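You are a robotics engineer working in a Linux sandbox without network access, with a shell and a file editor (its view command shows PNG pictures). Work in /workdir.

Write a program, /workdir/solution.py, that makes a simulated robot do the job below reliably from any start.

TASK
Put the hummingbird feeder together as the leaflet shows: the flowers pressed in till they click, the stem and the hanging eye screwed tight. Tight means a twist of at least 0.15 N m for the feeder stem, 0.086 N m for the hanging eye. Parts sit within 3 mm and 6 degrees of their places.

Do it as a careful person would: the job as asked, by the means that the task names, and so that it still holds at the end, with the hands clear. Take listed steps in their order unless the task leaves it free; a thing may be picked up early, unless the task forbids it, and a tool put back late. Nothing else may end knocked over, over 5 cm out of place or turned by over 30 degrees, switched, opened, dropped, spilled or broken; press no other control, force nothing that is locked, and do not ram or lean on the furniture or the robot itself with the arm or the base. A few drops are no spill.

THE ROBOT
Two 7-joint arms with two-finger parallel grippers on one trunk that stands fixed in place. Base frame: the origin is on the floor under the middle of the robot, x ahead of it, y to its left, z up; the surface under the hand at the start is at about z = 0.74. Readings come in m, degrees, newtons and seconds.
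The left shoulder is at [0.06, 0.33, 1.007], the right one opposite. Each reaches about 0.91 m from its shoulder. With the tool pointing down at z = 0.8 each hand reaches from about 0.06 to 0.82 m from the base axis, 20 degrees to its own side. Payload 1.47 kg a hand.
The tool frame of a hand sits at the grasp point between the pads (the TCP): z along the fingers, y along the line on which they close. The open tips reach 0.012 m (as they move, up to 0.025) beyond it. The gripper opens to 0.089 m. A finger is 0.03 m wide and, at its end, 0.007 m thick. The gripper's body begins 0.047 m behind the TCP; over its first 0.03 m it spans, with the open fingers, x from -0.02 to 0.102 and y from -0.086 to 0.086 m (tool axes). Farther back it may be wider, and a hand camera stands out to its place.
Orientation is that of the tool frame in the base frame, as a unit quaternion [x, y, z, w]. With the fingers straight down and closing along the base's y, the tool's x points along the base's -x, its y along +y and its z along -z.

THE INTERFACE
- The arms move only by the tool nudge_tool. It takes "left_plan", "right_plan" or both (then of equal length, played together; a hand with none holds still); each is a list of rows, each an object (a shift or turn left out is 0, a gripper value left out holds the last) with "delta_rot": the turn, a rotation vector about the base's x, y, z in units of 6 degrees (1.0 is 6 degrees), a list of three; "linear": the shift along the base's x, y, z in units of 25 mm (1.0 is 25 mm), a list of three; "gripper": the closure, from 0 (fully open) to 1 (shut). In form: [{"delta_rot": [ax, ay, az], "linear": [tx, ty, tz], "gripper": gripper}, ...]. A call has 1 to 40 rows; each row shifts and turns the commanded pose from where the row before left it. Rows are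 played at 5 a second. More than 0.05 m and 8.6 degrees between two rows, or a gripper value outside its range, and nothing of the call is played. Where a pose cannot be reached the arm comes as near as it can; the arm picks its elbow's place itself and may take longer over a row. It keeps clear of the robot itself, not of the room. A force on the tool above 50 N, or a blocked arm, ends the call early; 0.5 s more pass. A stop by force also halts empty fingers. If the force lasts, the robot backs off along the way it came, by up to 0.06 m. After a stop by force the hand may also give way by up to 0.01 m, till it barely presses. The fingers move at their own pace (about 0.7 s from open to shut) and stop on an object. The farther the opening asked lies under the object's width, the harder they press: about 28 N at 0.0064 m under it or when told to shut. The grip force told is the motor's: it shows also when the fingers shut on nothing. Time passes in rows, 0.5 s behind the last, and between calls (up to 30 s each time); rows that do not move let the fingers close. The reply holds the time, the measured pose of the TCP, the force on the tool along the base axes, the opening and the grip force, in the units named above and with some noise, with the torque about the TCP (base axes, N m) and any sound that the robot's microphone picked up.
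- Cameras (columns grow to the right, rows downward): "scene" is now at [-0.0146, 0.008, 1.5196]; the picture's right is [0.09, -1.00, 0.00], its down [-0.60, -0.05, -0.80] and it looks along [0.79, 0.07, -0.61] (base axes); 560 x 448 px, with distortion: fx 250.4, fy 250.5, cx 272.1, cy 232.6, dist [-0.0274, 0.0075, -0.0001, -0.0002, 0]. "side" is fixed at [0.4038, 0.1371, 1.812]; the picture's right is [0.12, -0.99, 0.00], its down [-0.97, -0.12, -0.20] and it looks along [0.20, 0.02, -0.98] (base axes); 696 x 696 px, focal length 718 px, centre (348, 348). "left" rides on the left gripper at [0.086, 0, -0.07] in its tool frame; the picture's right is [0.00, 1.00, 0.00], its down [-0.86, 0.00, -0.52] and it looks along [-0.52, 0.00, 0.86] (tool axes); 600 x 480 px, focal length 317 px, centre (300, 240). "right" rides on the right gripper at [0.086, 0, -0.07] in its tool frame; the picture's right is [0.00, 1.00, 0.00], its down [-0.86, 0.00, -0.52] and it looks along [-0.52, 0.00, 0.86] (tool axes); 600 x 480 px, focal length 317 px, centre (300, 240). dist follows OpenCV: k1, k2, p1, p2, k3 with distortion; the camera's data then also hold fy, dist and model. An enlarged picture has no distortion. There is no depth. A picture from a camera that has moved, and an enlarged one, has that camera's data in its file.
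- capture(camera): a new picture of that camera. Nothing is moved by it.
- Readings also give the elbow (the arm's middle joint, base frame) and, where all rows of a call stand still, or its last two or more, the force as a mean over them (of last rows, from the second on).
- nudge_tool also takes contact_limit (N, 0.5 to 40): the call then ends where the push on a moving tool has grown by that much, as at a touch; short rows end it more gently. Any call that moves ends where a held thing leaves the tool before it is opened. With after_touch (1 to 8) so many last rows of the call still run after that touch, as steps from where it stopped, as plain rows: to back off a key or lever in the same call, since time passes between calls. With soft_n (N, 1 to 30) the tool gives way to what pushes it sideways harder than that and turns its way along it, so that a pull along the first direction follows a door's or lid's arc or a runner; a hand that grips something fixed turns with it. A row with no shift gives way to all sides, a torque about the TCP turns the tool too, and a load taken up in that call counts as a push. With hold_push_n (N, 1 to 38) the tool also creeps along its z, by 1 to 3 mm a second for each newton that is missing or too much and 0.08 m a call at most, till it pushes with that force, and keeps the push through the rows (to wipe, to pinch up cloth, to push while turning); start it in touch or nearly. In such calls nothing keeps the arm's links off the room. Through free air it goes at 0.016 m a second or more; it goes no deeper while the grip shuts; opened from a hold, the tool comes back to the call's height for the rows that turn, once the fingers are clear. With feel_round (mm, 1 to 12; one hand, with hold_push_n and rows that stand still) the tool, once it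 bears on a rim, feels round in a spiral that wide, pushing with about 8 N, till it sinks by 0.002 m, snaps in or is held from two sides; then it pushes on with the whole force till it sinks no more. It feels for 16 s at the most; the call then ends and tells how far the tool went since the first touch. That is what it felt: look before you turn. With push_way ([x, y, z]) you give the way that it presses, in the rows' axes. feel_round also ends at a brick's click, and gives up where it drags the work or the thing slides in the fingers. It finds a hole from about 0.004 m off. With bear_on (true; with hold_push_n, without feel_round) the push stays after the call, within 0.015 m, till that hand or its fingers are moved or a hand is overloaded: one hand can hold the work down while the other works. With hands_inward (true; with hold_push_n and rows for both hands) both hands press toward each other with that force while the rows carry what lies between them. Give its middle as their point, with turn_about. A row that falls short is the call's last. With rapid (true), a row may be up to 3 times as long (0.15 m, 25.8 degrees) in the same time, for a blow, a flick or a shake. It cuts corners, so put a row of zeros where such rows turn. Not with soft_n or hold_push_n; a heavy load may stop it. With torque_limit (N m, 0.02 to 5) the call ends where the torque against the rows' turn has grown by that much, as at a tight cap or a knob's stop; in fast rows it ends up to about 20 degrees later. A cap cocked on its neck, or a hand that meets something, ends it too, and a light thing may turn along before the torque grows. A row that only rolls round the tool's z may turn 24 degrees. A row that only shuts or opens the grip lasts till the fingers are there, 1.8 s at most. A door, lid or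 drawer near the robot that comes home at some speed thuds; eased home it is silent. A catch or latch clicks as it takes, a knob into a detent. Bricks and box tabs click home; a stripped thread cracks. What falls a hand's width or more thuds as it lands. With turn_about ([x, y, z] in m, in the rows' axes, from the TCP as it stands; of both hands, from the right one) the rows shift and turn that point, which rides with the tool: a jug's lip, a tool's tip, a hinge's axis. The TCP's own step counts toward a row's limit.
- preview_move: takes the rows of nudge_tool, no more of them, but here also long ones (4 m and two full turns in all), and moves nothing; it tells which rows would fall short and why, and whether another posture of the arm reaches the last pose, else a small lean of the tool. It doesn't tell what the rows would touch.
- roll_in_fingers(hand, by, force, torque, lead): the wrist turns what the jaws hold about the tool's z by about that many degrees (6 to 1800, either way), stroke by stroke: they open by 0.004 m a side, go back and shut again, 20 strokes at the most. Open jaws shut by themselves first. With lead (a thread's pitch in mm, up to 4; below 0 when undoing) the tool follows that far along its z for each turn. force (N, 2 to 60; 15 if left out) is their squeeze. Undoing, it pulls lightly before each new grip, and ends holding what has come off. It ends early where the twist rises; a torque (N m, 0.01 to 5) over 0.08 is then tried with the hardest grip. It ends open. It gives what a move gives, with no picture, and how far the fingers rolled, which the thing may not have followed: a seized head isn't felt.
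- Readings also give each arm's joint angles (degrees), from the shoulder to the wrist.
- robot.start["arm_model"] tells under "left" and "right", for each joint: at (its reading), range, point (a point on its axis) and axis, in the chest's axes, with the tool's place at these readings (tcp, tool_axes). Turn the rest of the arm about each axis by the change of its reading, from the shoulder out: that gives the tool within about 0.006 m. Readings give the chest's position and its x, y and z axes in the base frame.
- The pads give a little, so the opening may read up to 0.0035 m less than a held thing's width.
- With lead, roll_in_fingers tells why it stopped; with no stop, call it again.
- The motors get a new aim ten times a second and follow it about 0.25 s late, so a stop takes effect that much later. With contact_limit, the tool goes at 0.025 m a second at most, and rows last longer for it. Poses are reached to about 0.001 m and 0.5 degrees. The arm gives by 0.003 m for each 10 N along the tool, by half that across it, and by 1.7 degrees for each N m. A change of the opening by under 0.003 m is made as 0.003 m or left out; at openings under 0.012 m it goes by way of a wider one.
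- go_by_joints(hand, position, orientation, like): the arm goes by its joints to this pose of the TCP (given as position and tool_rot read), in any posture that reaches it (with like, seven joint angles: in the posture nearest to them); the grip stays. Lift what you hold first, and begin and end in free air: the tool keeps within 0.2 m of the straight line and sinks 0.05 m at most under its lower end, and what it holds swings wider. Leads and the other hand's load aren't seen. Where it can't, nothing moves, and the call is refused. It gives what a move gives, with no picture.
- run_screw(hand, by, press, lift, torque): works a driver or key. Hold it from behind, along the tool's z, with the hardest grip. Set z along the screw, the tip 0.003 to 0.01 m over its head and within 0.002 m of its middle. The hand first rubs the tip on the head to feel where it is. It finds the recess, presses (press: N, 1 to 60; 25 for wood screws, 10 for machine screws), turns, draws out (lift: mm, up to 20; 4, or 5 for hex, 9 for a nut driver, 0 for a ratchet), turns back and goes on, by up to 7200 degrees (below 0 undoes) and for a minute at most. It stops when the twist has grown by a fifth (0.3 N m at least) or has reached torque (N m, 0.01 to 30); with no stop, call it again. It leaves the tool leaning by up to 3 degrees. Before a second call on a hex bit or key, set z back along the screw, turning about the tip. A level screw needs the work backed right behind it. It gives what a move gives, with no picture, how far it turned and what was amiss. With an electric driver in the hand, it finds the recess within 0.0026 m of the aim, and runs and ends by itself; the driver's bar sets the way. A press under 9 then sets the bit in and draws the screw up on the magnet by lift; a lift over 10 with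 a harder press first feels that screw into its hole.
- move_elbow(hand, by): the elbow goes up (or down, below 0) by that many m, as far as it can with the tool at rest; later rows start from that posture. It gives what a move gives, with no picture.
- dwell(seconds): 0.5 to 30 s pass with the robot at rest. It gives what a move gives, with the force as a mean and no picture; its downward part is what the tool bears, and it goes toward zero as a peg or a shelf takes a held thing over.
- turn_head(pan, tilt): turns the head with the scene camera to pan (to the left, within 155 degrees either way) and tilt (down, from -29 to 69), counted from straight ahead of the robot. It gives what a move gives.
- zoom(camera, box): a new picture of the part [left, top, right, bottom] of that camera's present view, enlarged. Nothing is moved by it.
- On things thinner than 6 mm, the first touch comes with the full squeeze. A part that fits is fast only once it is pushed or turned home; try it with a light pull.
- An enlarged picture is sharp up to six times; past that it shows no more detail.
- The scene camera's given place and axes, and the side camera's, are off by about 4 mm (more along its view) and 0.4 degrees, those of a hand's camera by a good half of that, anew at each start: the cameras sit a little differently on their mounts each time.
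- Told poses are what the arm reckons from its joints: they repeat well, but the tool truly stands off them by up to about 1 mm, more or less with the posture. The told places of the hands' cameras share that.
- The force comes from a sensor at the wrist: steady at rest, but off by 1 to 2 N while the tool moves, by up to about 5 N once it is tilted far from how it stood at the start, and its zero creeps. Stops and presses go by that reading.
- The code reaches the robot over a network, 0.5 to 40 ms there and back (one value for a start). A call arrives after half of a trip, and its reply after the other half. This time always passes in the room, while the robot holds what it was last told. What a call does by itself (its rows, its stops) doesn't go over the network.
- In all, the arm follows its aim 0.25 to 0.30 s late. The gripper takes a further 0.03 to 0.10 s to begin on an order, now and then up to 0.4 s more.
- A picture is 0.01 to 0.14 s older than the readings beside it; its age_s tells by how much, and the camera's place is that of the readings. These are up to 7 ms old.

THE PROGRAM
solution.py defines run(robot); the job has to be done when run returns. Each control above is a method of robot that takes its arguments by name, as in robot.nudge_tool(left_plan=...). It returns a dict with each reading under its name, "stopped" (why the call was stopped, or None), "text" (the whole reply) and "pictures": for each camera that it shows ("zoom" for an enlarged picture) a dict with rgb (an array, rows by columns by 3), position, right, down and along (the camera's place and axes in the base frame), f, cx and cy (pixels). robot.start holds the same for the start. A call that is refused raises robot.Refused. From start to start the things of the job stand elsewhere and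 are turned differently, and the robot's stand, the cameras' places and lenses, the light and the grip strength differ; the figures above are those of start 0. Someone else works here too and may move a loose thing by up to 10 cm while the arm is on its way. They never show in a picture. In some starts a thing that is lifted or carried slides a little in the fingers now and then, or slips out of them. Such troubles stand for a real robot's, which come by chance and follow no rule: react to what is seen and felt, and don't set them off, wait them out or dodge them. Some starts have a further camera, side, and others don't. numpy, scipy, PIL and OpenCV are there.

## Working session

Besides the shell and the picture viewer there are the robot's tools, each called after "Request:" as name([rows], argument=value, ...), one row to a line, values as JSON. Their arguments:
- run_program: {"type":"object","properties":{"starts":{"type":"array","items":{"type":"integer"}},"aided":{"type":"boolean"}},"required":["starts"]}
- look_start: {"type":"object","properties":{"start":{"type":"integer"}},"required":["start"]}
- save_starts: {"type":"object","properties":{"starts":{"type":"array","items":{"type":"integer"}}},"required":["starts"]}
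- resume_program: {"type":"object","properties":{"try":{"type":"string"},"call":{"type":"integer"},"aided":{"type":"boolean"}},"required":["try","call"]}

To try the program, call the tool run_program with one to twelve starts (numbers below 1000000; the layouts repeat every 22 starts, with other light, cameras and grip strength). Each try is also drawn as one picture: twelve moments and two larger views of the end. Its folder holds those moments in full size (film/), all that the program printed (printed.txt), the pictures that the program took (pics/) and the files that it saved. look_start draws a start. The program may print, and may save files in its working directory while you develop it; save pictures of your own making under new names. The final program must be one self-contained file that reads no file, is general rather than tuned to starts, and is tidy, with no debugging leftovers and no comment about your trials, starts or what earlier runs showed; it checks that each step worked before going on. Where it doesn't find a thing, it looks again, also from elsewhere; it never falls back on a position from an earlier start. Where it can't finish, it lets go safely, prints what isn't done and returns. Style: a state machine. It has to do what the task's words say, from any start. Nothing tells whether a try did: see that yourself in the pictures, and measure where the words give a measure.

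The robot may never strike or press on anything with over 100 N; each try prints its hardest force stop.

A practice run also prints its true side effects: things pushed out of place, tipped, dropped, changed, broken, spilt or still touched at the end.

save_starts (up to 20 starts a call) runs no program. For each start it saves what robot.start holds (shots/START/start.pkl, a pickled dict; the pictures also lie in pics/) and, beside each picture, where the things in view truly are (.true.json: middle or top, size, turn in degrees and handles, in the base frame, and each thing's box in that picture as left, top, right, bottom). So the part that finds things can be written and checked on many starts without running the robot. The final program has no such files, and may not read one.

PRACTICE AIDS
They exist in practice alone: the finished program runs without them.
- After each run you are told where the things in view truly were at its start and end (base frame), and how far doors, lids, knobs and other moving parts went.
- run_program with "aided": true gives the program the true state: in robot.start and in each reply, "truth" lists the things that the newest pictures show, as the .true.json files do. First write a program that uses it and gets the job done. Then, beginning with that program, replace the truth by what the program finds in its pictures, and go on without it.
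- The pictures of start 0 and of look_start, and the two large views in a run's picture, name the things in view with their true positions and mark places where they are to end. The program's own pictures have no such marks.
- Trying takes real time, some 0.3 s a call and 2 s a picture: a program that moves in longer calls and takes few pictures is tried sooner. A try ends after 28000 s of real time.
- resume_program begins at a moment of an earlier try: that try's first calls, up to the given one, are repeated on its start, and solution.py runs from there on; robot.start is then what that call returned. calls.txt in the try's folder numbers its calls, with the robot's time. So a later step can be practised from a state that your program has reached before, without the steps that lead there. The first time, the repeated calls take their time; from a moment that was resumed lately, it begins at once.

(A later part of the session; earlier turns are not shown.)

```bash
cd /workdir; cat dev/motion.py dev/hooks.py dev/drop.py dev/x3.py dev/resume.py
```

```text
# ---------------------------------------------------------------- The arms

FULL_GAP = 0.0889
FLIP = np.diag([1.0, -1.0, -1.0])
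SHOULDER = {"left": np.array([0.06, 0.33, 1.007]), "right": np.array([0.06, -0.33, 1.007])}
WRIST_REACH, WRIST_BACK, WRIST_ASIDE = 0.643, 0.247, 0.076
YAW_RANGE = 120
CAMERA, SIGHT = np.array([0.086, 0, -0.07]), np.array([-0.52, 0, 0.86])


@dataclass(eq=False)
class Pose:
    """A hand's pose. Its camera lies toward yaw; lean tips the fingers that way, bank tips them sideways."""
    at: np.ndarray
    yaw: float
    lean: float = 0.0
    bank: float = 0.0

    @cached_property
    def axes(self):
        return Rotation.from_euler("ZYX", [self.yaw, -self.lean, self.bank], degrees=True).as_matrix() @ FLIP

    def place(self, points):
        return self.at + np.asarray(points) @ self.axes.T

    def moved(self, by):
        return replace(self, at=self.at + by)

    def swing(self, other):
        return float(np.linalg.norm([other.yaw - self.yaw, other.lean - self.lean, other.bank - self.bank]))

    def steps_to(self, other, count):
        ends = [np.r_[pose.at, pose.yaw, pose.lean, pose.bank] for pose in (self, other)]
        return [Pose(row[:3], *row[3:]) for row in np.linspace(*ends, count + 1)[1:]]


PARKED = {"left": Pose(np.array([0.36, 0.62, 0.97]), 30), "right": Pose(np.array([0.42, -0.45, 0.97]), 0)}


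def tip_reach(gap):
    """How far the fingertips reach beyond the TCP; they swing on an arc as they close."""
    aside = 0.0355 - (FULL_GAP - gap) / 2
    return float(np.sqrt(0.055 ** 2 - aside ** 2)) - 0.030


def finger_shape(gap):
    half, tip = gap / 2 / MM + 0.15, tip_reach(gap) / MM - 1.3
    corners = ((37.3, 11.9), (36.4, 14.1), (34.2, 15), (3.1, 15), (0.9, 14.1), (0, 11.9))
    pad = slab([(tip - back, width, half, half + 2.1) for back, width in corners])
    plate = slab([(tip - back, 15, half + 2.1, half + 7.3) for back in (37.3, 0)])
    return Shape("dark", *(body @ turn_z(angle) for body in (pad, plate) for angle in (0, 180)))


@lru_cache
def hand_points(gap):
    """Points on the fingers, the gripper's body, its camera and the wrist, in the tool frame."""
    half, tip = gap / 2 / MM, tip_reach(gap) / MM
    finger = np.array([(half, tip), (half + 7, tip), (half + 13, tip - 10), (half + 13, tip - 25),
                       (half + 19, tip - 42), (55 + 0.73 * half, -36 - 0.75 * half)])
    points = [(x, side * y, z) for start, end in zip(finger, finger[1:]) for y, z in np.linspace(start, end, 5)
              for side in (-1, 1) for x in np.linspace(-15, 15, 5)]
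    points += [(x * width, y, z) for z, width in ((-48, 25), (-64, 27), (-80, 29), (-98, 31), (-115, 34), (-150, 38))
               for x in np.linspace(-1, 1, 7) for y in np.linspace(-52, 52, 13)]
    points += [(x, y, z) for y in np.linspace(-16, 16, 5)
               for x, z in ((-55, -82), (-55, -102), (-55, -122), (50, -108), (63, -100), (76, -78), (96, -64), (112, -86))]
    points += [(x, y, z) for x, y, _ in circle(48, 24) for z in range(-270, -169, 20)]
    return np.array(points) * MM


def row(shift=(0, 0, 0), turn=(0, 0, 0)):
    return {"linear": [float(value) / 0.025 for value in shift], "delta_rot": [float(value) / 6 for value in turn]}


def clicks(reply):
    return "snap" in reply.get("heard", "")


class Arm:
    """One arm. habit is the turn of the hand, from straight outward, that it prefers; it changes between attempts."""

    def __init__(self, robot, readings, side):
        self.robot, self.readings, self.side = robot, readings, side
        self.first_view, self.first_pose = Picture(robot.start["pictures"][side]), self.pose
        self.camera_offset, self.habit = None, 0

    def call(self, control, **arguments):
        reply = getattr(self.robot, control)(**arguments)
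        self.readings.update(reply)
        return reply

    def reading(self, name):
        return np.array(self.readings[f"{self.side}_{name}"])

    @property
    def at(self):
        return self.reading("position")

    @property
    def gap(self):
        return float(self.reading("finger_gap"))

    @property
    def pose(self):
        yaw, pitch, bank = (Rotation.from_quat(self.reading("tool_rot")) * Rotation.from_matrix(FLIP)).as_euler(
            "ZYX", degrees=True)
        near = self.heading(self.at) + self.reading("joint angles")[6] * (1 if self.side == "left" else -1)
        return Pose(self.at, near + wrap(yaw - near), -pitch, bank)

    @property
    def fingers(self):
        return Part(finger_shape(self.gap), self.at, self.pose.axes)

    def grips_something(self):
        return self.gap > 3 * MM and self.reading("grip_force") > 2

    def heading(self, point):
        return bearing(point - SHOULDER[self.side])

    def spare_reach(self, pose):
        along, out = pose.axes[:, 2], pose.at - SHOULDER[self.side]
        wrist = out - WRIST_BACK * along - WRIST_ASIDE * unit(out - along * (out @ along))
        return WRIST_REACH - float(np.linalg.norm(wrist))

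    def within_reach(self, pose):
        for _ in range(200):
            if self.spare_reach(pose) >= 0:
                break
            pose = pose.moved(-2 * MM * toward(self.heading(pose.at)))
        return pose

    def play(self, rows, **options):
        for start in range(0, len(rows), 40):
            reply = self.call("nudge_tool", **{f"{self.side}_plan": rows[start:start + 40]}, **options)
            if reply["stopped"]:
                break
        return reply

    def shift(self, by, step=0.02, rest=0, **options):
        count = max(1, int(np.ceil(np.linalg.norm(by) / step)))
        return self.play([row(np.asarray(by) / count)] * count + [row()] * rest, **options)

    def roll(self, degrees, step=22, **options):
        count = max(1, int(np.ceil(abs(degrees) / step)))
        return self.play([row(turn=UP * degrees / count)] * count, **options)

    def open(self, gap):
        return self.play([{"gripper": float(np.clip(1 - gap / FULL_GAP, 0, 1))}])

    def bear_down(self, force):
        """Presses straight down. The arm sags outward under the load, so it aims inward by as much."""
        sag = (SHOULDER[self.side][2] + 0.05 - self.at[2]) / apart(self.at, SHOULDER[self.side])
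        way = -unit(UP + sag * toward(self.heading(self.at)))
        return self.play([row()] * 8, hold_push_n=force, push_way=way.tolist())

    def rows_through(self, poses, step, swing):
        rows, last = [], self.pose
        for goal in poses:
            count = int(np.ceil(max(np.linalg.norm(goal.at - last.at) / step, last.swing(goal) / swing) - 0.01))
            for pose in last.steps_to(goal, count):
                rows.append(row(pose.at - last.at, Rotation.from_matrix(pose.axes @ last.axes.T).as_rotvec(degrees=True)))
                last = pose
        return rows

    def can_follow(self, poses):
        reply = self.robot.preview_move(**{f"{self.side}_plan": self.rows_through(poses, 1.0, 60)})
        return "fall short" not in reply["text"]

    def follow(self, poses, step=0.02):
        reply = self.play(self.rows_through(poses, step, 7.5) + [row()])
        if reply["stopped"]:
            raise Setback(reply["stopped"])
        if np.linalg.norm(self.at - poses[-1].at) > 6 * MM:
            raise Setback(f"the {self.side} hand fell short of its aim")

    def travel(self, goal, relief, load=None):
        """Goes to the goal over everything that stands in the way."""
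        points, start = hand_points(self.gap), self.pose
        if load is not None:
            points = np.vstack([points, load.corners])
        for height in np.arange(min(start.at[2], goal.at[2]), 1.12, 0.01):
            up, over = (self.within_reach(pose.moved(UP * max(0, height - pose.at[2]))) for pose in (start, goal))
            if all(relief.clearance(pose.place(points), 15 * MM) > 11 * MM for pose in [up, *up.steps_to(over, 30)]):
                break
        self.follow([up, over, goal], 0.035 if load is None else 0.02)

    def park(self, relief):
        """Takes the hand out of the way, and raises the elbow again where it has drifted aside."""
        goal, sense = PARKED[self.side], 1 if self.side == "right" else -1
        if np.linalg.norm(self.at - goal.at) > 10 * MM:
            self.travel(goal, relief)
        if abs(self.reading("joint angles")[2]) > 30:
            heading = self.heading(goal.at)
            self.call("go_by_joints", hand=self.side, position=goal.at.tolist(),
                      orientation=Rotation.from_matrix(goal.axes).as_quat().tolist(),
                      like=[sense * heading, -12, 0, 130, 0, 62, sense * (heading - goal.yaw)])

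    def settle(self, point):
        for _ in range(5):
            miss = point - self.at
            if np.hypot(*miss[:2]) < 0.4 * MM and abs(miss[2]) < 0.7 * MM:
                break
            self.shift(0.7 * miss, rest=1)

    def look(self, points, margin):
        """A picture from the hand's camera, enlarged on the points."""
        pose = self.pose
        box = self.first_view.box(self.first_pose.place((points - pose.at) @ pose.axes), margin)
        data = self.call("zoom", camera=self.side, box=box)["pictures"]["zoom"]
        return Picture(data, 0.0 if self.camera_offset is None else pose.axes @ self.camera_offset)

    def calibrate(self):
        """Finds how the hand's camera really sits, from where it shows the fingers."""
        self.open(0.044)
        picture = self.look(self.fingers.corners, 8 * MM)
        fingers = self.fingers
        ray = unit(fingers.middle - picture.eye)
        seen, support = align_best([picture], [fingers.moved(ray * MM * k) for k in (0, -4, 4)], (4, 4, 4, 0, 0, 0))
        if support < 0.3:
            raise Setback(f"the {self.side} camera does not show its fingers clearly")
        self.camera_offset = (fingers.at - seen.at) @ fingers.axes


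class Head:
    """The scene camera, turned to the table. offset corrects where it is told to be."""

    PATCHES = [np.array([(x, y, TABLE) for x in (0.47, 1.02) for y in span]) for span in ((-0.34, 0.2), (0.1, 0.64))]

    def __init__(self, robot):
        self.robot, self.offset = robot, np.zeros(3)
        robot.turn_head(pan=8, tilt=48)
        self.first_view = Picture(robot.capture(camera="scene")["pictures"]["scene"])

    def look(self):
        replies = [self.robot.zoom(camera="scene", box=self.first_view.box(patch, 0.02)) for patch in self.PATCHES]
        return Overhead([Picture(reply["pictures"]["zoom"], self.offset) for reply in replies])


import pickle, sys, time, traceback
np.set_printoptions(precision=4,suppress=True,linewidth=250)
class Logged:
    me=None
    def __init__(s, robot):
        s._r = robot; s.start = dict(robot.start); s.Refused = robot.Refused; s.log = []; s.n = 0; s.truth=[]; s.t=0; s.tag=None; Logged.me=s
    def __getattr__(s, name):
        def f(**k):
            fr = sys._getframe(1); st = []
            while fr and len(st) < 8: st.append(fr.f_code.co_name); fr = fr.f_back
            r = getattr(s._r, name)(**k); s.n += 1; s.t=r.get('t',s.t)
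            if r.get('truth'): s.truth=r['truth']
            e = {a: b for a, b in r.items() if a != 'pictures'}
            e.update(call=name, args=k, stack=st, n=s.n, tag=s.tag)
            s.log.append(e)
            return r
        return f
    def save(s): pickle.dump(s.log, open('log.pkl', 'wb'))
def fmt(x):
    if isinstance(x,(float,np.floating)): return f'{x:.3f}' if abs(x)<2 else f'{x:.1f}'
    if isinstance(x,np.ndarray): return '['+' '.join(f'{v:.4f}' if .4<np.abs(x).max()<1.1 and x.size==3 and .7<x[2]<1.1 else f'{v:.2f}' if np.abs(x).max()>.1 else f'{v:.3f}' for v in x.ravel())+']'
    if isinstance(x,Pose): return f'<{fmt(x.at)} y{x.yaw:.0f} l{x.lean:.0f}>'
    if isinstance(x,(list,tuple)): return '('+' '.join(fmt(v) for v in x)+')'
    return str(x)
def note(*a):
    L=Logged.me
    if len(a)==1 and a[0].isupper(): L.tag=a[0]; print(f'{a[0]} n={L.n} t={L.t:.0f}')
    else: print('    ',*[fmt(x) for x in a])
def versus(part,name):
    ts=[t for t in Logged.me.truth if t['name'].endswith(name.split()[-1])]
    if not ts: return ''
    c=part.corners; mid=(c.min(0)+c.max(0))/2
    t=min(ts,key=lambda t:apart(t['centre'],mid)); ref=part.at if part.tilt<4 else mid
    return f"vs[{(ref[0]-t['centre'][0])*1e3:.1f} {(ref[1]-t['centre'][1])*1e3:.1f} {(c[:,2].min()-t['foot_top_z'][0])*1e3:.1f} tilt {part.tilt:.0f}/{t['tilt']}]"
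def experiment(r): Job(r).run()
def run(robot):
    r=Logged(robot)
    try: experiment(r)
    except SystemExit: pass
    except Exception: print(traceback.format_exc())
    finally: r.save()
    print(' '*2500)
FITS=[]
_align=align; _look=Arm.look
def describe(p):
    for n,s in [(k.name,k.shape) for k in STEPS]+[('BOWL',BOWL),('CONE',CONE),('POST',POST),('HOLE',HOLE),('ROD',ROD)]:
        if p.shape is s: return (n,p.at,p.axes)
    return ((p.shape.tint,p.shape.bodies),p.at,p.axes)
def align(pictures,part,slack,others=(),search=8*MM):
    out=_align(pictures,part,slack,others,search)
    if Logged.me.tag!='STUDY':
        fr=sys._getframe(1)
        while fr.f_code.co_name in('<genexpr>','align_best'): fr=fr.f_back
        FITS.append(dict(n=[p.n for p in pictures],eye=[p.eye for p in pictures],part=describe(part),out=describe(out[0]),q=out[1],slack=slack,search=search,others=[describe(o) for o in others],tag=Logged.me.tag,by=fr.f_code.co_name))
    return out
def look(s,*a):
    p=_look(s,*a); p.n=Logged.me.n; return p
Arm.look=look
_save=Logged.save
Logged.save=lambda s:(_save(s),pickle.dump(FITS,open('fits.pkl','wb')))

SNAPS={}
_survey=Job.survey
def survey(j):
    L=Logged.me; f=j.feeder
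    SNAPS[L.n]=dict(feeder=f and (f.frame.at,f.frame.axes,[describe(p) for p in f.fitted],f.measured),head=j.head.offset.copy(),cams=[a.camera_offset for a in j.arms])
    return _survey(j)
Job.survey=survey
_save2=Logged.save
def save(s):
    _save2(s); st={k:v for k,v in s.start.items() if k not in('pictures','truth','text')}
    st['pictures']={c:dict(p,rgb=p['rgb'].shape) for c,p in s.start['pictures'].items()}
    pickle.dump((st,SNAPS),open('snaps.pkl','wb'))
Logged.save=save
def restored(r,blob):
    import base64
    st,sn=pickle.loads(base64.b64decode(blob)); now={k:v for k,v in r.start.items() if k!='pictures'}
    for p in st['pictures'].values(): p['rgb']=np.zeros(p['rgb'],np.uint8)
    r.start=st; j=Job(r); j.arms[0].readings.update({k:v for k,v in r.log[0].items() if k.startswith(('left_','right_'))})
    j.head.offset=sn['head']
    for a,c in zip(j.arms,sn['cams']): a.camera_offset=c
    if sn['feeder']:
        at,axes,fitted,measured=sn['feeder']; j.feeder=Feeder(at); j.feeder.frame.axes=axes; j.feeder.measured=measured
        j.feeder.fitted=[Part(next(k.shape for k in STEPS if k.name==n),a,x) for n,a,x in fitted]
    j.ground=np.full(GRID.shape[:2],TABLE+.11,np.float32)
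    return j

# practice only: lets parts go in mid carry, to test the recovery
RATES=dict(cover=.6,flower=.25,stem=.7,moat=.8,seal=.8,eye=.8)
DROPS={}
_follow=Arm.follow
def follow(s,poses,step=.02):
    fr=sys._getframe(1); load=fr.f_locals.get('load') if fr.f_code.co_name=='travel' else None
    if load is not None:
        j=sys._getframe(2).f_locals['self']; L=Logged.me
        if 'rng' not in DROPS: DROPS['rng']=np.random.default_rng(SEED+int(abs(sum(L.start['left_joint angles'])*10+L.start['right_position'][0]*1e4)))
        rng=DROPS['rng']; name=j.move.kind.name.split()[-1]; key=len(j.feeder.fitted) if j.feeder else 0
        if key not in DROPS and rng.random()<RATES[name] and apart(s.at,poses[1].at)>.03:
            DROPS[key]=1; rows=s.rows_through(poses[:2],step,7.5); k=int(rng.integers(min(3,len(rows)),len(rows)+1))
            rows=rows[:k]; rows[-1]['gripper']=float(1-(s.gap+.012)/FULL_GAP)
            s.play(rows+[row(),row()]); s.open(0)
            note('DROP',name,s.at,s.pose.lean)
            raise Setback('test drop')
    return _follow(s,poses,step)
Arm.follow=follow
_rec=Job.survey
def survey2(j):
    m=j.move; out=_rec(j); L=Logged.me
    if m and DROPS.get(len(j.feeder.fitted))==1:
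        DROPS[len(j.feeder.fitted)]=2
        note('LANDED',[(t['centre'],t['tilt']) for t in L.truth if t['name'].endswith(m.kind.name.split()[-1]) and not (m.kind is FLOWER and t['tilt']<3 and round(t['centre'][2],3) in (.757,.785))],'feeder',j.feeder.at)
    return out
Job.survey=survey2
SEED=2

STEPS[:]=STEPS[:8]
# resume.py RUN fitted_count|survey_call [extra.py]: builds solution.py that goes on from that survey; prints the call
import sys,pickle,base64,os
st,S=pickle.load(open(f'/workdir/runs/{sys.argv[1]}/snaps.pkl','rb')); k=int(sys.argv[2])
n=k if k>12 else min(n for n,s in S.items() if s['feeder'] and s['feeder'][3] and len(s['feeder'][2])==k)
x=f"BLOB={base64.b64encode(pickle.dumps((st,S[n])))!r}\ndef experiment(r): restored(r,BLOB).run()\n"
for f in sys.argv[3:]: x+=open(f).read()
open('/workdir/dev/_extra.py','w').write(x); os.system('/workdir/dev/build.sh dev _extra.py')
L=pickle.load(open(f'/workdir/runs/{sys.argv[1]}/log.pkl','rb')); C=open(f'/workdir/runs/{sys.argv[1]}/calls.txt').read().split('\n')
e=[e for e in L if e['n']<=n and e['call']=='nudge_tool'][-1]
print('log call',n,e['t'],[c for c in C if 'nudge' in c and abs(float(c.split()[1])-e['t'])<.3])
```

```bash
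cd /workdir; sed -n 1,290p dev/job.py
```

```text
# ---------------------------------------------------------------- The job

class State(Enum):
    SURVEY = auto()
    CHOOSE = auto()
    LOCATE = auto()
    SEARCH = auto()
    STUDY = auto()
    DRAW = auto()
    DRAG = auto()
    APPROACH = auto()
    GRIP = auto()
    SET_DOWN = auto()
    AIM = auto()
    INSERT = auto()
    PRESS = auto()
    SCREW = auto()
    RELEASE = auto()
    CHECK = auto()
    RECOVER = auto()
    DONE = auto()
    STUCK = auto()


SETBACKS_PER_STEP = 14
SETBACKS_PER_STEP = 9  #D
STATES_PER_STEP = 250
STATES_PER_STEP = 130  #D
FEEDER_RANGE = 0.655
LOOKOUTS = [np.array([x, y, TABLE]) for x in (0.62, 0.84) for y in (0.1, -0.15, 0.38)]
HABITS = (0, 0, 60, -60, 100, -100)
PECKS = ([np.zeros(3)], [np.zeros(3), *circle(1.5 * MM, 6)], [np.zeros(3), *circle(1.5 * MM, 6), *circle(3 * MM, 11)])
LIGHTLY = 3


class Job:
    """The state machine. Each state is the method of its name and returns the next state.

    loose are the parts known to lie about, strays the places where a missing one may be, and suspect the place where
    the part in work was left in doubt. held is that part in the hand's frame, fast whether it has been fastened.
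    """

    def __init__(self, robot):
        readings = dict(robot.start)
        self.robot, self.head = robot, Head(robot)
        self.arms = [Arm(robot, readings, side) for side in ("left", "right")]
        self.ground, self.table = np.full(GRID.shape[:2], TABLE + 0.11, np.float32), None
        self.feeder, self.loose, self.strays, self.lookouts = None, [], [], []
        self.move = self.held = self.depth_error = self.suspect = self.hindered = self.sighted = None
        self.aims, self.fast, self.drawn, self.studied = 0, False, False, False

    def run(self):
        state, step, states, setbacks = State.SURVEY, 0, 0, 0
        while state not in (State.DONE, State.STUCK):
            if len(STEPS) - len(self.steps_left) > step:
                step, states, setbacks = step + 1, 0, 0
            for arm in self.arms:
                arm.habit = HABITS[setbacks % len(HABITS)]
            note(state.name)  #D
            try:
                state, states = getattr(self, state.name.lower())(), states + 1
            except (Setback, self.robot.Refused) as trouble:
                print(f"Setback in {state.name}: {trouble}")
                state, setbacks = State.RECOVER, setbacks + 1
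            if setbacks > SETBACKS_PER_STEP or states > STATES_PER_STEP:
                state = State.STUCK
        if state is State.STUCK:
            self.let_go()
        print("Not done: " + ", ".join(kind.name for kind in self.steps_left) if self.steps_left
              else "The feeder is assembled.")

    # ------------------------------------------------------------ What is known

    @property
    def steps_left(self):
        return STEPS[len(self.feeder.fitted) if self.feeder else 0:]

    @property
    def kind(self):
        return self.steps_left[0]

    @property
    def things(self):
        return self.loose + (self.feeder.parts if self.feeder else [])

    def relief(self, without=None):
        return Relief(self.ground, [part for part in self.things if part is not without])

    def loose_of(self, kind):
        return [part for part in self.loose if part.shape is kind.shape]

    def missing(self, kind):
        return self.steps_left.count(kind) - len(self.loose_of(kind))

    def take_stock(self, view):
        """Notes the loose parts that stand upright in the view, and patches that may be the next part, fallen over."""
        view.explain(self.things, 7.5 * MM)
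        on_block = np.abs(self.ground - TABLE - BLOCK_HEIGHT) < MM
        for kind in (COVER, MOAT, FLOWER, STEM, EYE, SEAL):
            height, region = (TABLE + BLOCK_HEIGHT - COVER_TOP, on_block) if kind is FLOWER else (TABLE, self.table)
            for _ in range(self.missing(kind)):
                part = view.find(kind.shape, height, region)
                if part and not (kind is self.kind and view.overlap(part.middle, self.suspect)):
                    self.loose.append(part)
        if self.steps_left:
            shape, relief = self.kind.shape, self.relief()
            least = 0.2 * np.prod(np.sort(np.ptp(shape.corners, axis=0))[:2]) / CELL ** 2
            spots = [relief.meets(view, blob.mean(axis=0), 12 * MM) for blob in blobs(view.unexplained[shape.tint])
                     if len(blob) > least]
            self.strays += [spot for spot in spots if grown(self.table, -15 * MM)[cells(spot)]][:4]
        note('stock', len(self.loose), min([getattr(p, 'likeness', 1) for p in self.loose] + [1.0]), self.strays)  #D

    def sight_feeder(self, view):
        """Looks for the feeder in the view; where it is not as known, it has to be measured anew."""
        if self.feeder and self.feeder.fitted:
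            seen = view.find(COVER.shape, TABLE + COVER.seat, self.table)
        else:
            seen = view.find(CONE, TABLE, self.table)
        if seen and not self.feeder:
            self.feeder = Feeder(seen.at)
        elif seen and apart(seen.at, self.feeder.at) > 6 * MM:
            self.feeder.move_to(seen.at)
            self.feeder.measured = False
        return seen and seen.at

    def measure_feeder(self, arm):
        feeder = self.feeder
        if feeder.fitted:
            feeder.measure_cover(arm.look(feeder.part(COVER).corners, 10 * MM), arm.fingers)
        else:
            for shape, doubt in ((CONE, 14 * MM), (POST, 2 * MM)):
                part = replace(feeder.frame, shape=shape)
                picture = arm.look(part.corners, 2 * doubt + 2 * MM)
                guesses = [part, *map(part.moved, circle(doubt, 6))]
                part, support = align_best([picture], guesses, (8, 8, 0, 0, 0, 0), [arm.fingers], doubt + 2 * MM)
                note('basin', part.at, support)  #D
                if support < SOUND_FIT:
                    raise Setback("the basin's post is not where it was")
                feeder.move_to(part.at)
        feeder.measured = True
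        note('feeder', feeder.at, feeder.frame.yaw, versus(feeder.frame, 'basin'))  #D

    def squeezed(self, part):
        """The ovals that the rubber seal may be between the fingers; none for the other parts."""
        across, widths = self.move.arm.pose.axes[:, 1] @ part.axes, self.move.arm.gap + MM * np.arange(2)
        squeezes = [np.eye(3) - np.outer(across, across) * (1 - width / self.move.hold.span) for width in widths]
        return [replace(part, shape=Shape("rubber", SEAL.shape.bodies[0] @ squeeze))
                for squeeze in squeezes if self.move.kind is SEAL]

    def sense_held(self, picture):
        """Measures how the part sits in the fingers now."""
        pose, fingers = self.move.arm.pose, [self.move.arm.fingers]
        was = self.held.carried_by(pose)
        part, support = align_best([picture], self.squeezed(was) or [was], snug(was), fingers, 6 * MM)
        note('held', (part.at - was.at) @ pose.axes / MM, support)  #D
        if support < GOOD_FIT or apart(part.at, was.at) > 1.6 * MM:
            was = replace(was, shape=part.shape)
            part, support = align([picture], was, SLIDE, fingers, 10 * MM)
            if support < GOOD_FIT:
                pivot = was.place(UP * self.move.hold.height)
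                swung = [was.turned(pivot, angle * pose.axes[:, 1]) for angle in range(-40, 41, 10)]
                part, support = max((part, support), align_best([picture], swung, ANY_POSE, fingers), key=second)
            if support < SOUND_FIT:
                raise Setback(f"the {self.move.kind.name} is not to be seen in the fingers")
            part = part.moved(-pose.axes @ self.depth_error)
            note('slid', (part.at - was.at) @ pose.axes / MM, part.axes[:, 2] @ pose.axes - was.axes[:, 2] @ pose.axes, support)  #D
        self.held = part.seen_from(pose)
        note('held is', versus(part, self.move.kind.name))  #D

    def count_fitted(self, seat):
        self.feeder.fitted.append(seat.seen_from(self.feeder.frame))
        self.suspect, self.fast, self.drawn = None, False, False

    # ------------------------------------------------------------ Moving

    def is_holding(self):
        return self.held is not None and self.move.arm.grips_something()

    def park(self, but=None):
        for arm in self.arms:
            if arm is not but:
                arm.park(self.relief())

    def go(self, arm, pose, gap):
        """Brings an empty hand to the pose, with the other one out of the way."""
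        self.park(but=arm)
        if abs(arm.gap - gap) > 3 * MM:
            arm.open(gap)
        if np.linalg.norm(arm.at - pose.at) < 15 * MM and arm.pose.swing(pose) < 20:
            arm.follow([pose])
        else:
            arm.travel(pose, self.relief())
        if arm.camera_offset is None:
            arm.calibrate()
            arm.open(gap)

    def close_on(self, move):
        """Lowers the open hand from where it hovers and shuts it on the part."""
        arm, kind, span = move.arm, move.kind, move.hold.span
        arm.settle(np.r_[move.grip.at[:2], arm.at[2]])
        for limit in (4, 7):
            if arm.at[2] > move.grip.at[2] + 2 * MM:
                arm.shift(UP * (move.grip.at[2] - arm.at[2]), 4 * MM, 1, contact_limit=limit)
        if arm.at[2] > move.grip.at[2] + 3 * MM:
            raise Setback(f"the fingers met something on their way to the {kind.name}")
        arm.settle(move.grip.at)
        arm.open(span - 5 * MM if kind is SEAL else 0)
        note('gap', arm.gap, arm.reading('grip_force'), arm.reading('contact_force'))  #D
        if not (arm.grips_something() and (0 if kind is EYE else span - 7 * MM) < arm.gap < span + 3 * MM):
            raise Setback(f"the fingers did not shut on the {kind.name}")

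    def open_and_rise(self):
        arm, hold = self.move.arm, self.move.hold
        self.held = None
        arm.open(max(arm.gap, hold.span) + 8 * MM)
        rise = self.move.kind.shape.height - hold.height + hold.room + 20 * MM
        clear = arm.within_reach(arm.pose.moved(UP * rise))
        arm.shift(UP * 10 * MM, rest=1)
        arm.follow([clear], 0.015)

    def let_go(self):
        """Puts what is held back, or else down right where it is, and takes the hands away."""
        def put_back():
            if self.recover() is State.SET_DOWN:
                self.set_down()

        def put_down():
            if self.is_holding():
                self.move.arm.shift(UP * (TABLE - self.move.arm.at[2]), 4 * MM, contact_limit=4)
                self.open_and_rise()

        for way_out in (put_back, put_down, self.park):
            try:
                way_out()
            except (Setback, self.robot.Refused) as trouble:
                print(f"Setback in letting go: {trouble}")

    # ------------------------------------------------------------ States: finding and choosing

    def survey(self):
        self.move = self.hindered = None
        self.park()
        view = self.head.look()
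        self.ground, self.table = view.ground()
        self.loose, self.lookouts, self.studied = [], list(LOOKOUTS), False
        self.strays = [] if self.suspect is None else [self.suspect]
        self.sighted = self.sight_feeder(view)
        self.take_stock(view)
        return State.CHOOSE

    def choose(self):
        if not self.steps_left:
            return State.DONE
        if not self.feeder:
            return State.SEARCH
        kind, feeder, parts = self.kind, self.feeder, self.loose_of(self.kind)
        if not feeder.measured and not (kind is COVER and all(apart(part.at, feeder.at) < 0.15 for part in parts)):
            return State.SEARCH if self.sighted is None else State.LOCATE
        if self.missing(kind) and self.strays:
            return State.STUDY
        if not parts:
            return State.SEARCH
        if feeder.fitted and apart(feeder.at, SHOULDER["left"]) > FEEDER_RANGE and not self.drawn:
            return State.DRAW
        parts.sort(key=lambda part: apart(part.at, SHOULDER["left"]) - part.tilt)
        for part in parts:
            relief = self.relief(without=part)
            self.move = (feeder.measured and plan_move(self.arms, kind, part, relief, seats=feeder.seats(kind))
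                         or plan_move(self.arms, kind, part, relief, table=self.table))
            if self.move:
                note('move', kind.name, f'h{self.move.hold.height*1e3:.0f}/{self.move.hold.swing:.0f}', self.move.arm.side, self.move.grip, self.move.goal, bool(self.move.seat), part.seen_from(self.move.grip).carried_by(self.move.goal).tilt)  #D
                return State.APPROACH
        self.hindered, self.suspect = parts[0], parts[0].middle
        if not self.studied:
            return State.SURVEY
        beside = feeder.fitted and 0.085 < apart(self.suspect, feeder.at) < 0.17
        return State.DRAW if beside and not self.drawn else State.DRAG

    def locate(self):
        """Measures the feeder from close by, which also tells how far off the head camera is."""
        top = max(part.corners[:, 2].max() for part in self.feeder.parts)
        arm, poses = viewpoints(self.arms[:1], np.r_[self.feeder.at[:2], top], 0.135, self.relief())
        self.go(arm, poses[0], FULL_GAP)
        self.measure_feeder(arm)
        if self.sighted is not None:
            self.head.offset[:2] += (self.feeder.at - self.sighted)[:2]
        note('head offset', self.head.offset)  #D
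        return State.SURVEY
```

```bash
cd /workdir; sed -n 291,570p dev/job.py
```

```text
    def search(self):
        """Looks over the table with the hand cameras for what the head camera does not show."""
        if not self.lookouts:
            found = self.feeder and self.feeder.measured
            raise Setback(f"the {self.kind.name if found else 'basin'} is nowhere to be seen")
        arm, poses = viewpoints(self.arms, self.lookouts.pop(0), 0.3, self.relief())
        self.go(arm, poses[0], FULL_GAP)
        view = Overhead([arm.look(GRID[::40, ::40].reshape(-1, 3), 0)])
        if not (self.feeder and self.feeder.measured) and self.sight_feeder(view) is not None:
            return State.LOCATE
        self.take_stock(view)
        return State.CHOOSE

    def study(self):
        """Finds out from two viewpoints whether a stray patch is the next part, and how it lies."""
        kind, spot, pictures = self.kind, self.strays.pop(0), []
        arm, poses = viewpoints(self.arms, spot, 0.28 if kind is COVER else 0.18, self.relief(), (-0.045, 0.045))
        for pose in poses:
            self.go(arm, pose, FULL_GAP)
            pictures.append(arm.look(spot[None], np.ptp(kind.shape.corners, axis=0).max() / 2 + 0.045))
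        part, support = any_pose(pictures, kind, spot, self.things)
        note('study', spot, support, part and (part.at, part.tilt, bearing(part.axes[:, 2]), versus(part, kind.name)))  #D
        self.suspect, self.studied = None, True
        if support < GOOD_FIT or any(apart(part.middle, other.middle) < 10 * MM for other in self.loose_of(kind)):
            return State.CHOOSE
        for seat in self.feeder.seats(kind):
            if self.fast and np.linalg.norm(part.at - seat.at) < 3 * MM and part.tilt < NEARLY_UPRIGHT:
                self.count_fitted(seat)
                return State.SURVEY
        self.loose.append(part)
        self.suspect = None if part.tilt < NEARLY_UPRIGHT else part.middle
        return State.CHOOSE

    def draw(self):
        """Slides the feeder to where the left hand reaches it better, or away from a part that it hinders."""
        kind = next(kind for kind in (MOAT, STEM, COVER) if kind not in self.steps_left)
        part, avoid, self.drawn = self.feeder.part(kind), self.hindered and self.hindered.middle, True
        shift = better_place(self.feeder.at, self.table, Relief(self.ground, self.loose), avoid) - self.feeder.at
        relief = Relief(self.ground, [thing for thing in self.things if thing.shape is not kind.shape])
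        ways = grips(self.arms[:1], kind, kind.holds[0], part, 0, False, relief) if shift.any() else []
        note('draw', shift)  #D
        if not ways:
            return State.CHOOSE
        _, arm, grip = ways[0]
        self.move = Move(kind, kind.holds[0], arm, part, grip, grip.moved(shift))
        self.go(arm, self.move.hover, self.move.hold.gap)
        self.close_on(self.move)
        self.feeder.measured = False
        arm.follow([self.move.goal], 6 * MM)
        self.feeder.move_to(self.feeder.at + shift)
        self.open_and_rise()
        self.measure_feeder(arm)
        return State.SURVEY

    def drag(self):
        """Draws a part that cannot be gripped as it lies into the open, under the shut fingertips."""
        self.drawn = False
        plan = plan_drag(self.arms, self.hindered, self.table, self.relief(without=self.hindered))
        if not plan:
            raise Setback(f"there is no way to take the {self.kind.name}")
        arm, pose, shift = plan
        note('drag', arm.side, pose, shift)  #D
        self.go(arm, pose.moved(UP * 20 * MM), 0)
        if not arm.shift(-UP * 27 * MM, 1.5 * MM, contact_limit=2.5)["stopped"]:
            raise Setback(f"the fingertips did not meet the {self.kind.name}")
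        arm.bear_down(5)
        note('touch', (arm.at - pose.at) / MM, arm.reading('contact_force'))  #D
        arm.shift(shift, 3 * MM, hold_push_n=5, push_way=[0, 0, -1])
        note('dragged', (arm.at - pose.at) / MM, arm.reading('contact_force'))  #D
        self.suspect = self.suspect + (arm.at - pose.at) * [0.7, 0.7, 0]
        arm.shift(UP * 20 * MM, 4 * MM)
        return State.SURVEY

    # ------------------------------------------------------------ States: taking and carrying

    def approach(self):
        move, part, kind = self.move, self.move.part, self.move.kind
        self.go(move.arm, move.hover, move.hold.gap)
        self.suspect = part.middle
        picture = move.arm.look(part.corners, 14 * MM)
        guesses = spins_of(part) if part.tilt < NEARLY_UPRIGHT else [part]
        seen, support = align_best([picture], guesses, UPRIGHT, [move.arm.fingers], 12 * MM)
        note('look', (seen.middle - part.middle) / MM, support, versus(seen, kind.name))  #D
        if support < (SOUND_FIT if self.studied else SURE_FIT):
            raise Setback(f"the {kind.name} is not as it was seen")
        self.loose[self.loose.index(part)] = move.part = seen
        turned = kind is EYE and abs(seen.axes[:, 0] @ part.axes[:, 1]) > 0.07
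        move.grip = move.grip.moved(seen.middle - part.middle)
        if turned or apart(seen.middle, part.middle) > 6 * MM or move.arm.spare_reach(move.hover) < -2 * MM:
            return State.CHOOSE
        return State.GRIP

    def grip(self):
        move, arm, kind = self.move, self.move.arm, self.move.kind
        self.close_on(move)
        pose, fingers = arm.pose, [arm.fingers]
        off_centre = pose.axes[:, 1] @ (move.part.place(UP * move.hold.height) - pose.at)
        part = expected = move.hold.swung(move.part).moved(-off_centre * pose.axes[:, 1])
        picture = arm.look(part.corners, 8 * MM)
        guesses = self.squeezed(part) or (spins_of(part) if kind is FLOWER or part.tilt < NEARLY_UPRIGHT else [part])
        part, support = align_best([picture], guesses, snug(part), fingers, 5 * MM)
        if support < GOOD_FIT:
            part, support = align_best([picture], guesses, ANY_POSE, fingers, 6 * MM)
        note('gripped', part.seen_from(pose).at / MM, support, versus(part, kind.name))  #D
        if support < GOOD_FIT and not move.seat and expected.tilt > NEARLY_UPRIGHT:
            part = expected
        elif support < SOUND_FIT:
            raise Setback(f"the {kind.name} is not between the fingers")
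        self.depth_error = (align([picture], part, SLIDE, fingers, 2 * MM)[0].middle - part.middle) @ pose.axes
        note('bias', self.depth_error / MM)  #D
        self.held, self.aims, self.fast = part.seen_from(pose), 0, False
        self.loose.remove(move.part)
        if move.seat and apart(part.at, move.seat.at) < 4 * MM and part.at[2] < TABLE + kind.rest + 3 * MM:
            return self.fastening()
        self.suspect = None
        arm.follow([pose.moved(UP * 20 * MM)], 0.01)
        return State.AIM if move.seat else State.SET_DOWN

    def set_down(self):
        move, arm = self.move, self.move.arm
        planned = move.hold.swung(move.part).seen_from(move.grip).carried_by(move.goal)
        arm.travel(arm.within_reach(move.goal.moved(UP * 20 * MM)), self.relief(), self.held)
        if planned.tilt < NEARLY_UPRIGHT:
            if move.goal is not move.grip:
                self.sense_held(arm.look(self.held.carried_by(arm.pose).corners, 12 * MM))
            arm.follow([holding(self.held, planned.at + UP * 16 * MM, move.goal.yaw)])
        above = self.held.carried_by(arm.pose).corners[:, 2].min() - planned.corners[:, 2].min()
        arm.shift(-UP * (above + 4 * MM), 2 * MM, contact_limit=2.5)
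        note('set down', (self.held.carried_by(arm.pose).at - planned.at) / MM)  #D
        self.loose.append(planned)
        self.suspect = None if planned.tilt < NEARLY_UPRIGHT else planned.middle
        self.open_and_rise()
        return State.SURVEY

    def aim(self):
        """Holds the part just short of its seat, and measures both in one picture."""
        move, arm, kind, relief = self.move, self.move.arm, self.move.kind, self.relief()
        if self.aims == len(PECKS):
            raise Setback(f"the {kind.name} does not go in")
        back = 0 if kind is COVER else (move.hold.span / 2 + 2 * MM) * toward(move.goal.yaw)
        foot = np.r_[move.seat.at[:2], TABLE + max(kind.entry + 14 * MM, 0.09 * (kind is COVER))] - back
        arm.travel(arm.within_reach(holding(self.held, foot, move.goal.yaw)), relief, self.held)
        target = self.feeder.target(kind, move.seat)
        picture = arm.look(np.vstack([self.held.carried_by(arm.pose).corners, target.corners]), 10 * MM)
        self.sense_held(picture)
        if kind is not COVER:
            others = [arm.fingers, self.held.carried_by(arm.pose)]
            seen, support = align([picture], target, (5, 5, 0, 0, 0, 0), others, 8 * MM)
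            note('target', (seen.at - target.at) / MM, support)  #D
            if support < SOUND_FIT:
                raise Setback(f"the place for the {kind.name} is not where it was")
            move.seat = move.seat.moved(seen.at - target.at)
            self.feeder.move_to(self.feeder.at + seen.at - target.at)
        home = holding(self.held, move.seat.at, move.goal.yaw)
        if abs(home.lean) > kind.lean + 15 or relief.clearance(home.place(hand_points(arm.gap)), 0) < -2 * MM:
            raise Setback(f"the {kind.name} has slid too far in the fingers")
        self.aims += 1
        return State.INSERT

    # ------------------------------------------------------------ States: fitting

    def insert(self):
        """Lowers the part into its seat; where it meets the rim instead, tries close beside."""
        move, arm, kind = self.move, self.move.arm, self.move.kind
        for aside in PECKS[self.aims - 1]:
            above = holding(self.held, np.r_[move.seat.at[:2], TABLE + kind.entry + 4 * MM] + aside, move.goal.yaw)
            arm.follow([replace(above, at=np.r_[above.at[:2], arm.at[2]]), above], 0.01)
            arm.settle(above.at)
            rest = above.at[2] - 4 * MM - kind.entry + kind.rest
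            for limit in (3, 6):
                reply = arm.shift(UP * (rest - 6 * MM - arm.at[2]), 2.5 * MM, contact_limit=limit)
                self.fast |= clicks(reply)
                note('down', aside / MM, (arm.at[2] - rest) / MM, arm.reading('contact_force'), bool(reply['stopped']), reply.get('heard'))  #D
                if not self.is_holding():
                    self.suspect = move.seat.middle
                    raise Setback(f"the {kind.name} has left the fingers")
                if not (reply["stopped"] or self.fast) and arm.at[2] < rest - 3 * MM:
                    raise Setback(f"the {kind.name} met nothing where the feeder should be")
                if arm.at[2] < rest + 3 * MM:
                    return self.fastening()
            arm.shift(UP * (above.at[2] - arm.at[2]), 5 * MM)
        return State.AIM

    def fastening(self):
        """Takes note that the part now sits on the feeder, and gives the state that fastens it."""
        move, kind = self.move, self.move.kind
        move.part = self.held.carried_by(move.arm.pose)
        self.held, self.suspect = None, move.seat.middle
        self.fast |= kind is not FLOWER and not kind.twist
        return State.SCREW if kind.twist else State.PRESS if kind is FLOWER else State.RELEASE

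    def press(self):
        for force in (18, 26, 36):
            if not self.fast:
                self.fast = clicks(self.move.arm.bear_down(force))
                note('press', force, self.fast, self.move.arm.reading('contact_force'), self.move.arm.at)  #D
        self.move.arm.bear_down(LIGHTLY)
        return State.RELEASE

    def screw(self):
        """Turns the part down in half turns about its own axis, then tightens it."""
        move, arm, kind = self.move, self.move.arm, self.move.kind
        axis = np.r_[move.part.at[:2], move.goal.at[2] + kind.rest - kind.seat]
        end, turned = arm.heading(axis) - 90, 0.0
        askew = apart(axis, arm.at) > 1.5 * MM or np.hypot(arm.pose.lean, arm.pose.bank) > 2
        note('axis', (axis - arm.at) / MM, arm.pose.lean, arm.pose.bank)  #D
        while turned < 2400:
            if askew or arm.pose.yaw < end + 30:
                lower = min(turned / 360 * PITCH, kind.rest - kind.seat)
                fresh = Pose(axis - UP * lower, arm.pose.yaw + 180 * (arm.pose.yaw < end + 30))
                arm.open(move.hold.gap)
                if askew:
                    arm.follow([replace(fresh, yaw=arm.pose.yaw)], 4 * MM)
                arm.roll(fresh.yaw - arm.pose.yaw)
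                arm.settle(fresh.at)
                arm.open(0)
                if not arm.grips_something():
                    raise Setback(f"the {kind.name} is no longer between the fingers")
            yaw, askew = arm.pose.yaw, False
            arm.play([row()] * 3, hold_push_n=LIGHTLY)
            stopped = arm.roll(end - yaw, 15, hold_push_n=LIGHTLY, torque_limit=0.065)["stopped"]
            note('stroke', turned + yaw - arm.pose.yaw, arm.at, arm.gap, arm.reading('contact_force'), arm.reading('torque'), bool(stopped))  #D
            if stopped and self.tighten():
                self.fast = True
                return State.RELEASE
            turned += max(yaw - arm.pose.yaw, 30)
        raise Setback(f"the {kind.name} does not get tight")

    def tighten(self):
        """Turns on by small steps, bearing down so that the basin cannot follow. Tells whether it is safely tight."""
        arm, tight, twists = self.move.arm, self.move.kind.twist, [0.0]
        arm.bear_down(14)
        while len(twists) < 15 and twists[-1] < 1.6 * tight:
            arm.play([row(turn=-3 * UP), row(), row()])
            twists.append(float(arm.reading("torque")[2]))
        note('twists', twists, arm.reading('contact_force'))  #D
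        arm.bear_down(LIGHTLY)
        return max(twists) >= 1.3 * tight

    def release(self):
        self.open_and_rise()
        return State.CHECK

    def check(self):
        """Counts the part as fitted only when it is seen in its seat."""
        move, arm, kind, feeder = self.move, self.move.arm, self.move.kind, self.feeder
        seat = min(feeder.seats(kind), key=lambda one: apart(one.at, move.seat.at)).seen_from(feeder.frame)
        feeder.fitted.append(seat)
        try:
            self.measure_feeder(arm)
        finally:
            feeder.fitted.remove(seat)
        seat = seat.carried_by(feeder.frame)
        part = feeder.target(kind, seat) if kind is COVER else seat
        others = [arm.fingers] + ([feeder.part(STEM)] if kind is SEAL else [])
        seen, support = align_best([arm.look(part.corners, 8 * MM)], spins_of(part), SEATED, others, 5 * MM)
        note('check', (seen.at - part.at) / MM, support)  #D
        if support < SOUND_FIT or np.linalg.norm(seen.at - part.at) > (6 if self.fast else 2.8) * MM:
            raise Setback(f"the {kind.name} is not in its seat")
        self.count_fitted(seat)
        return State.SURVEY

    def recover(self):
        """Brings a held part back to where it was taken, or else frees the hand, and starts the step afresh."""
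        if self.feeder:
            self.feeder.measured = False
        if self.is_holding():
            self.move.goal, self.move.seat = self.move.grip, None
            return State.SET_DOWN
        if self.move:
            self.open_and_rise()
        return State.SURVEY


def run(robot):
    Job(robot).run()
```

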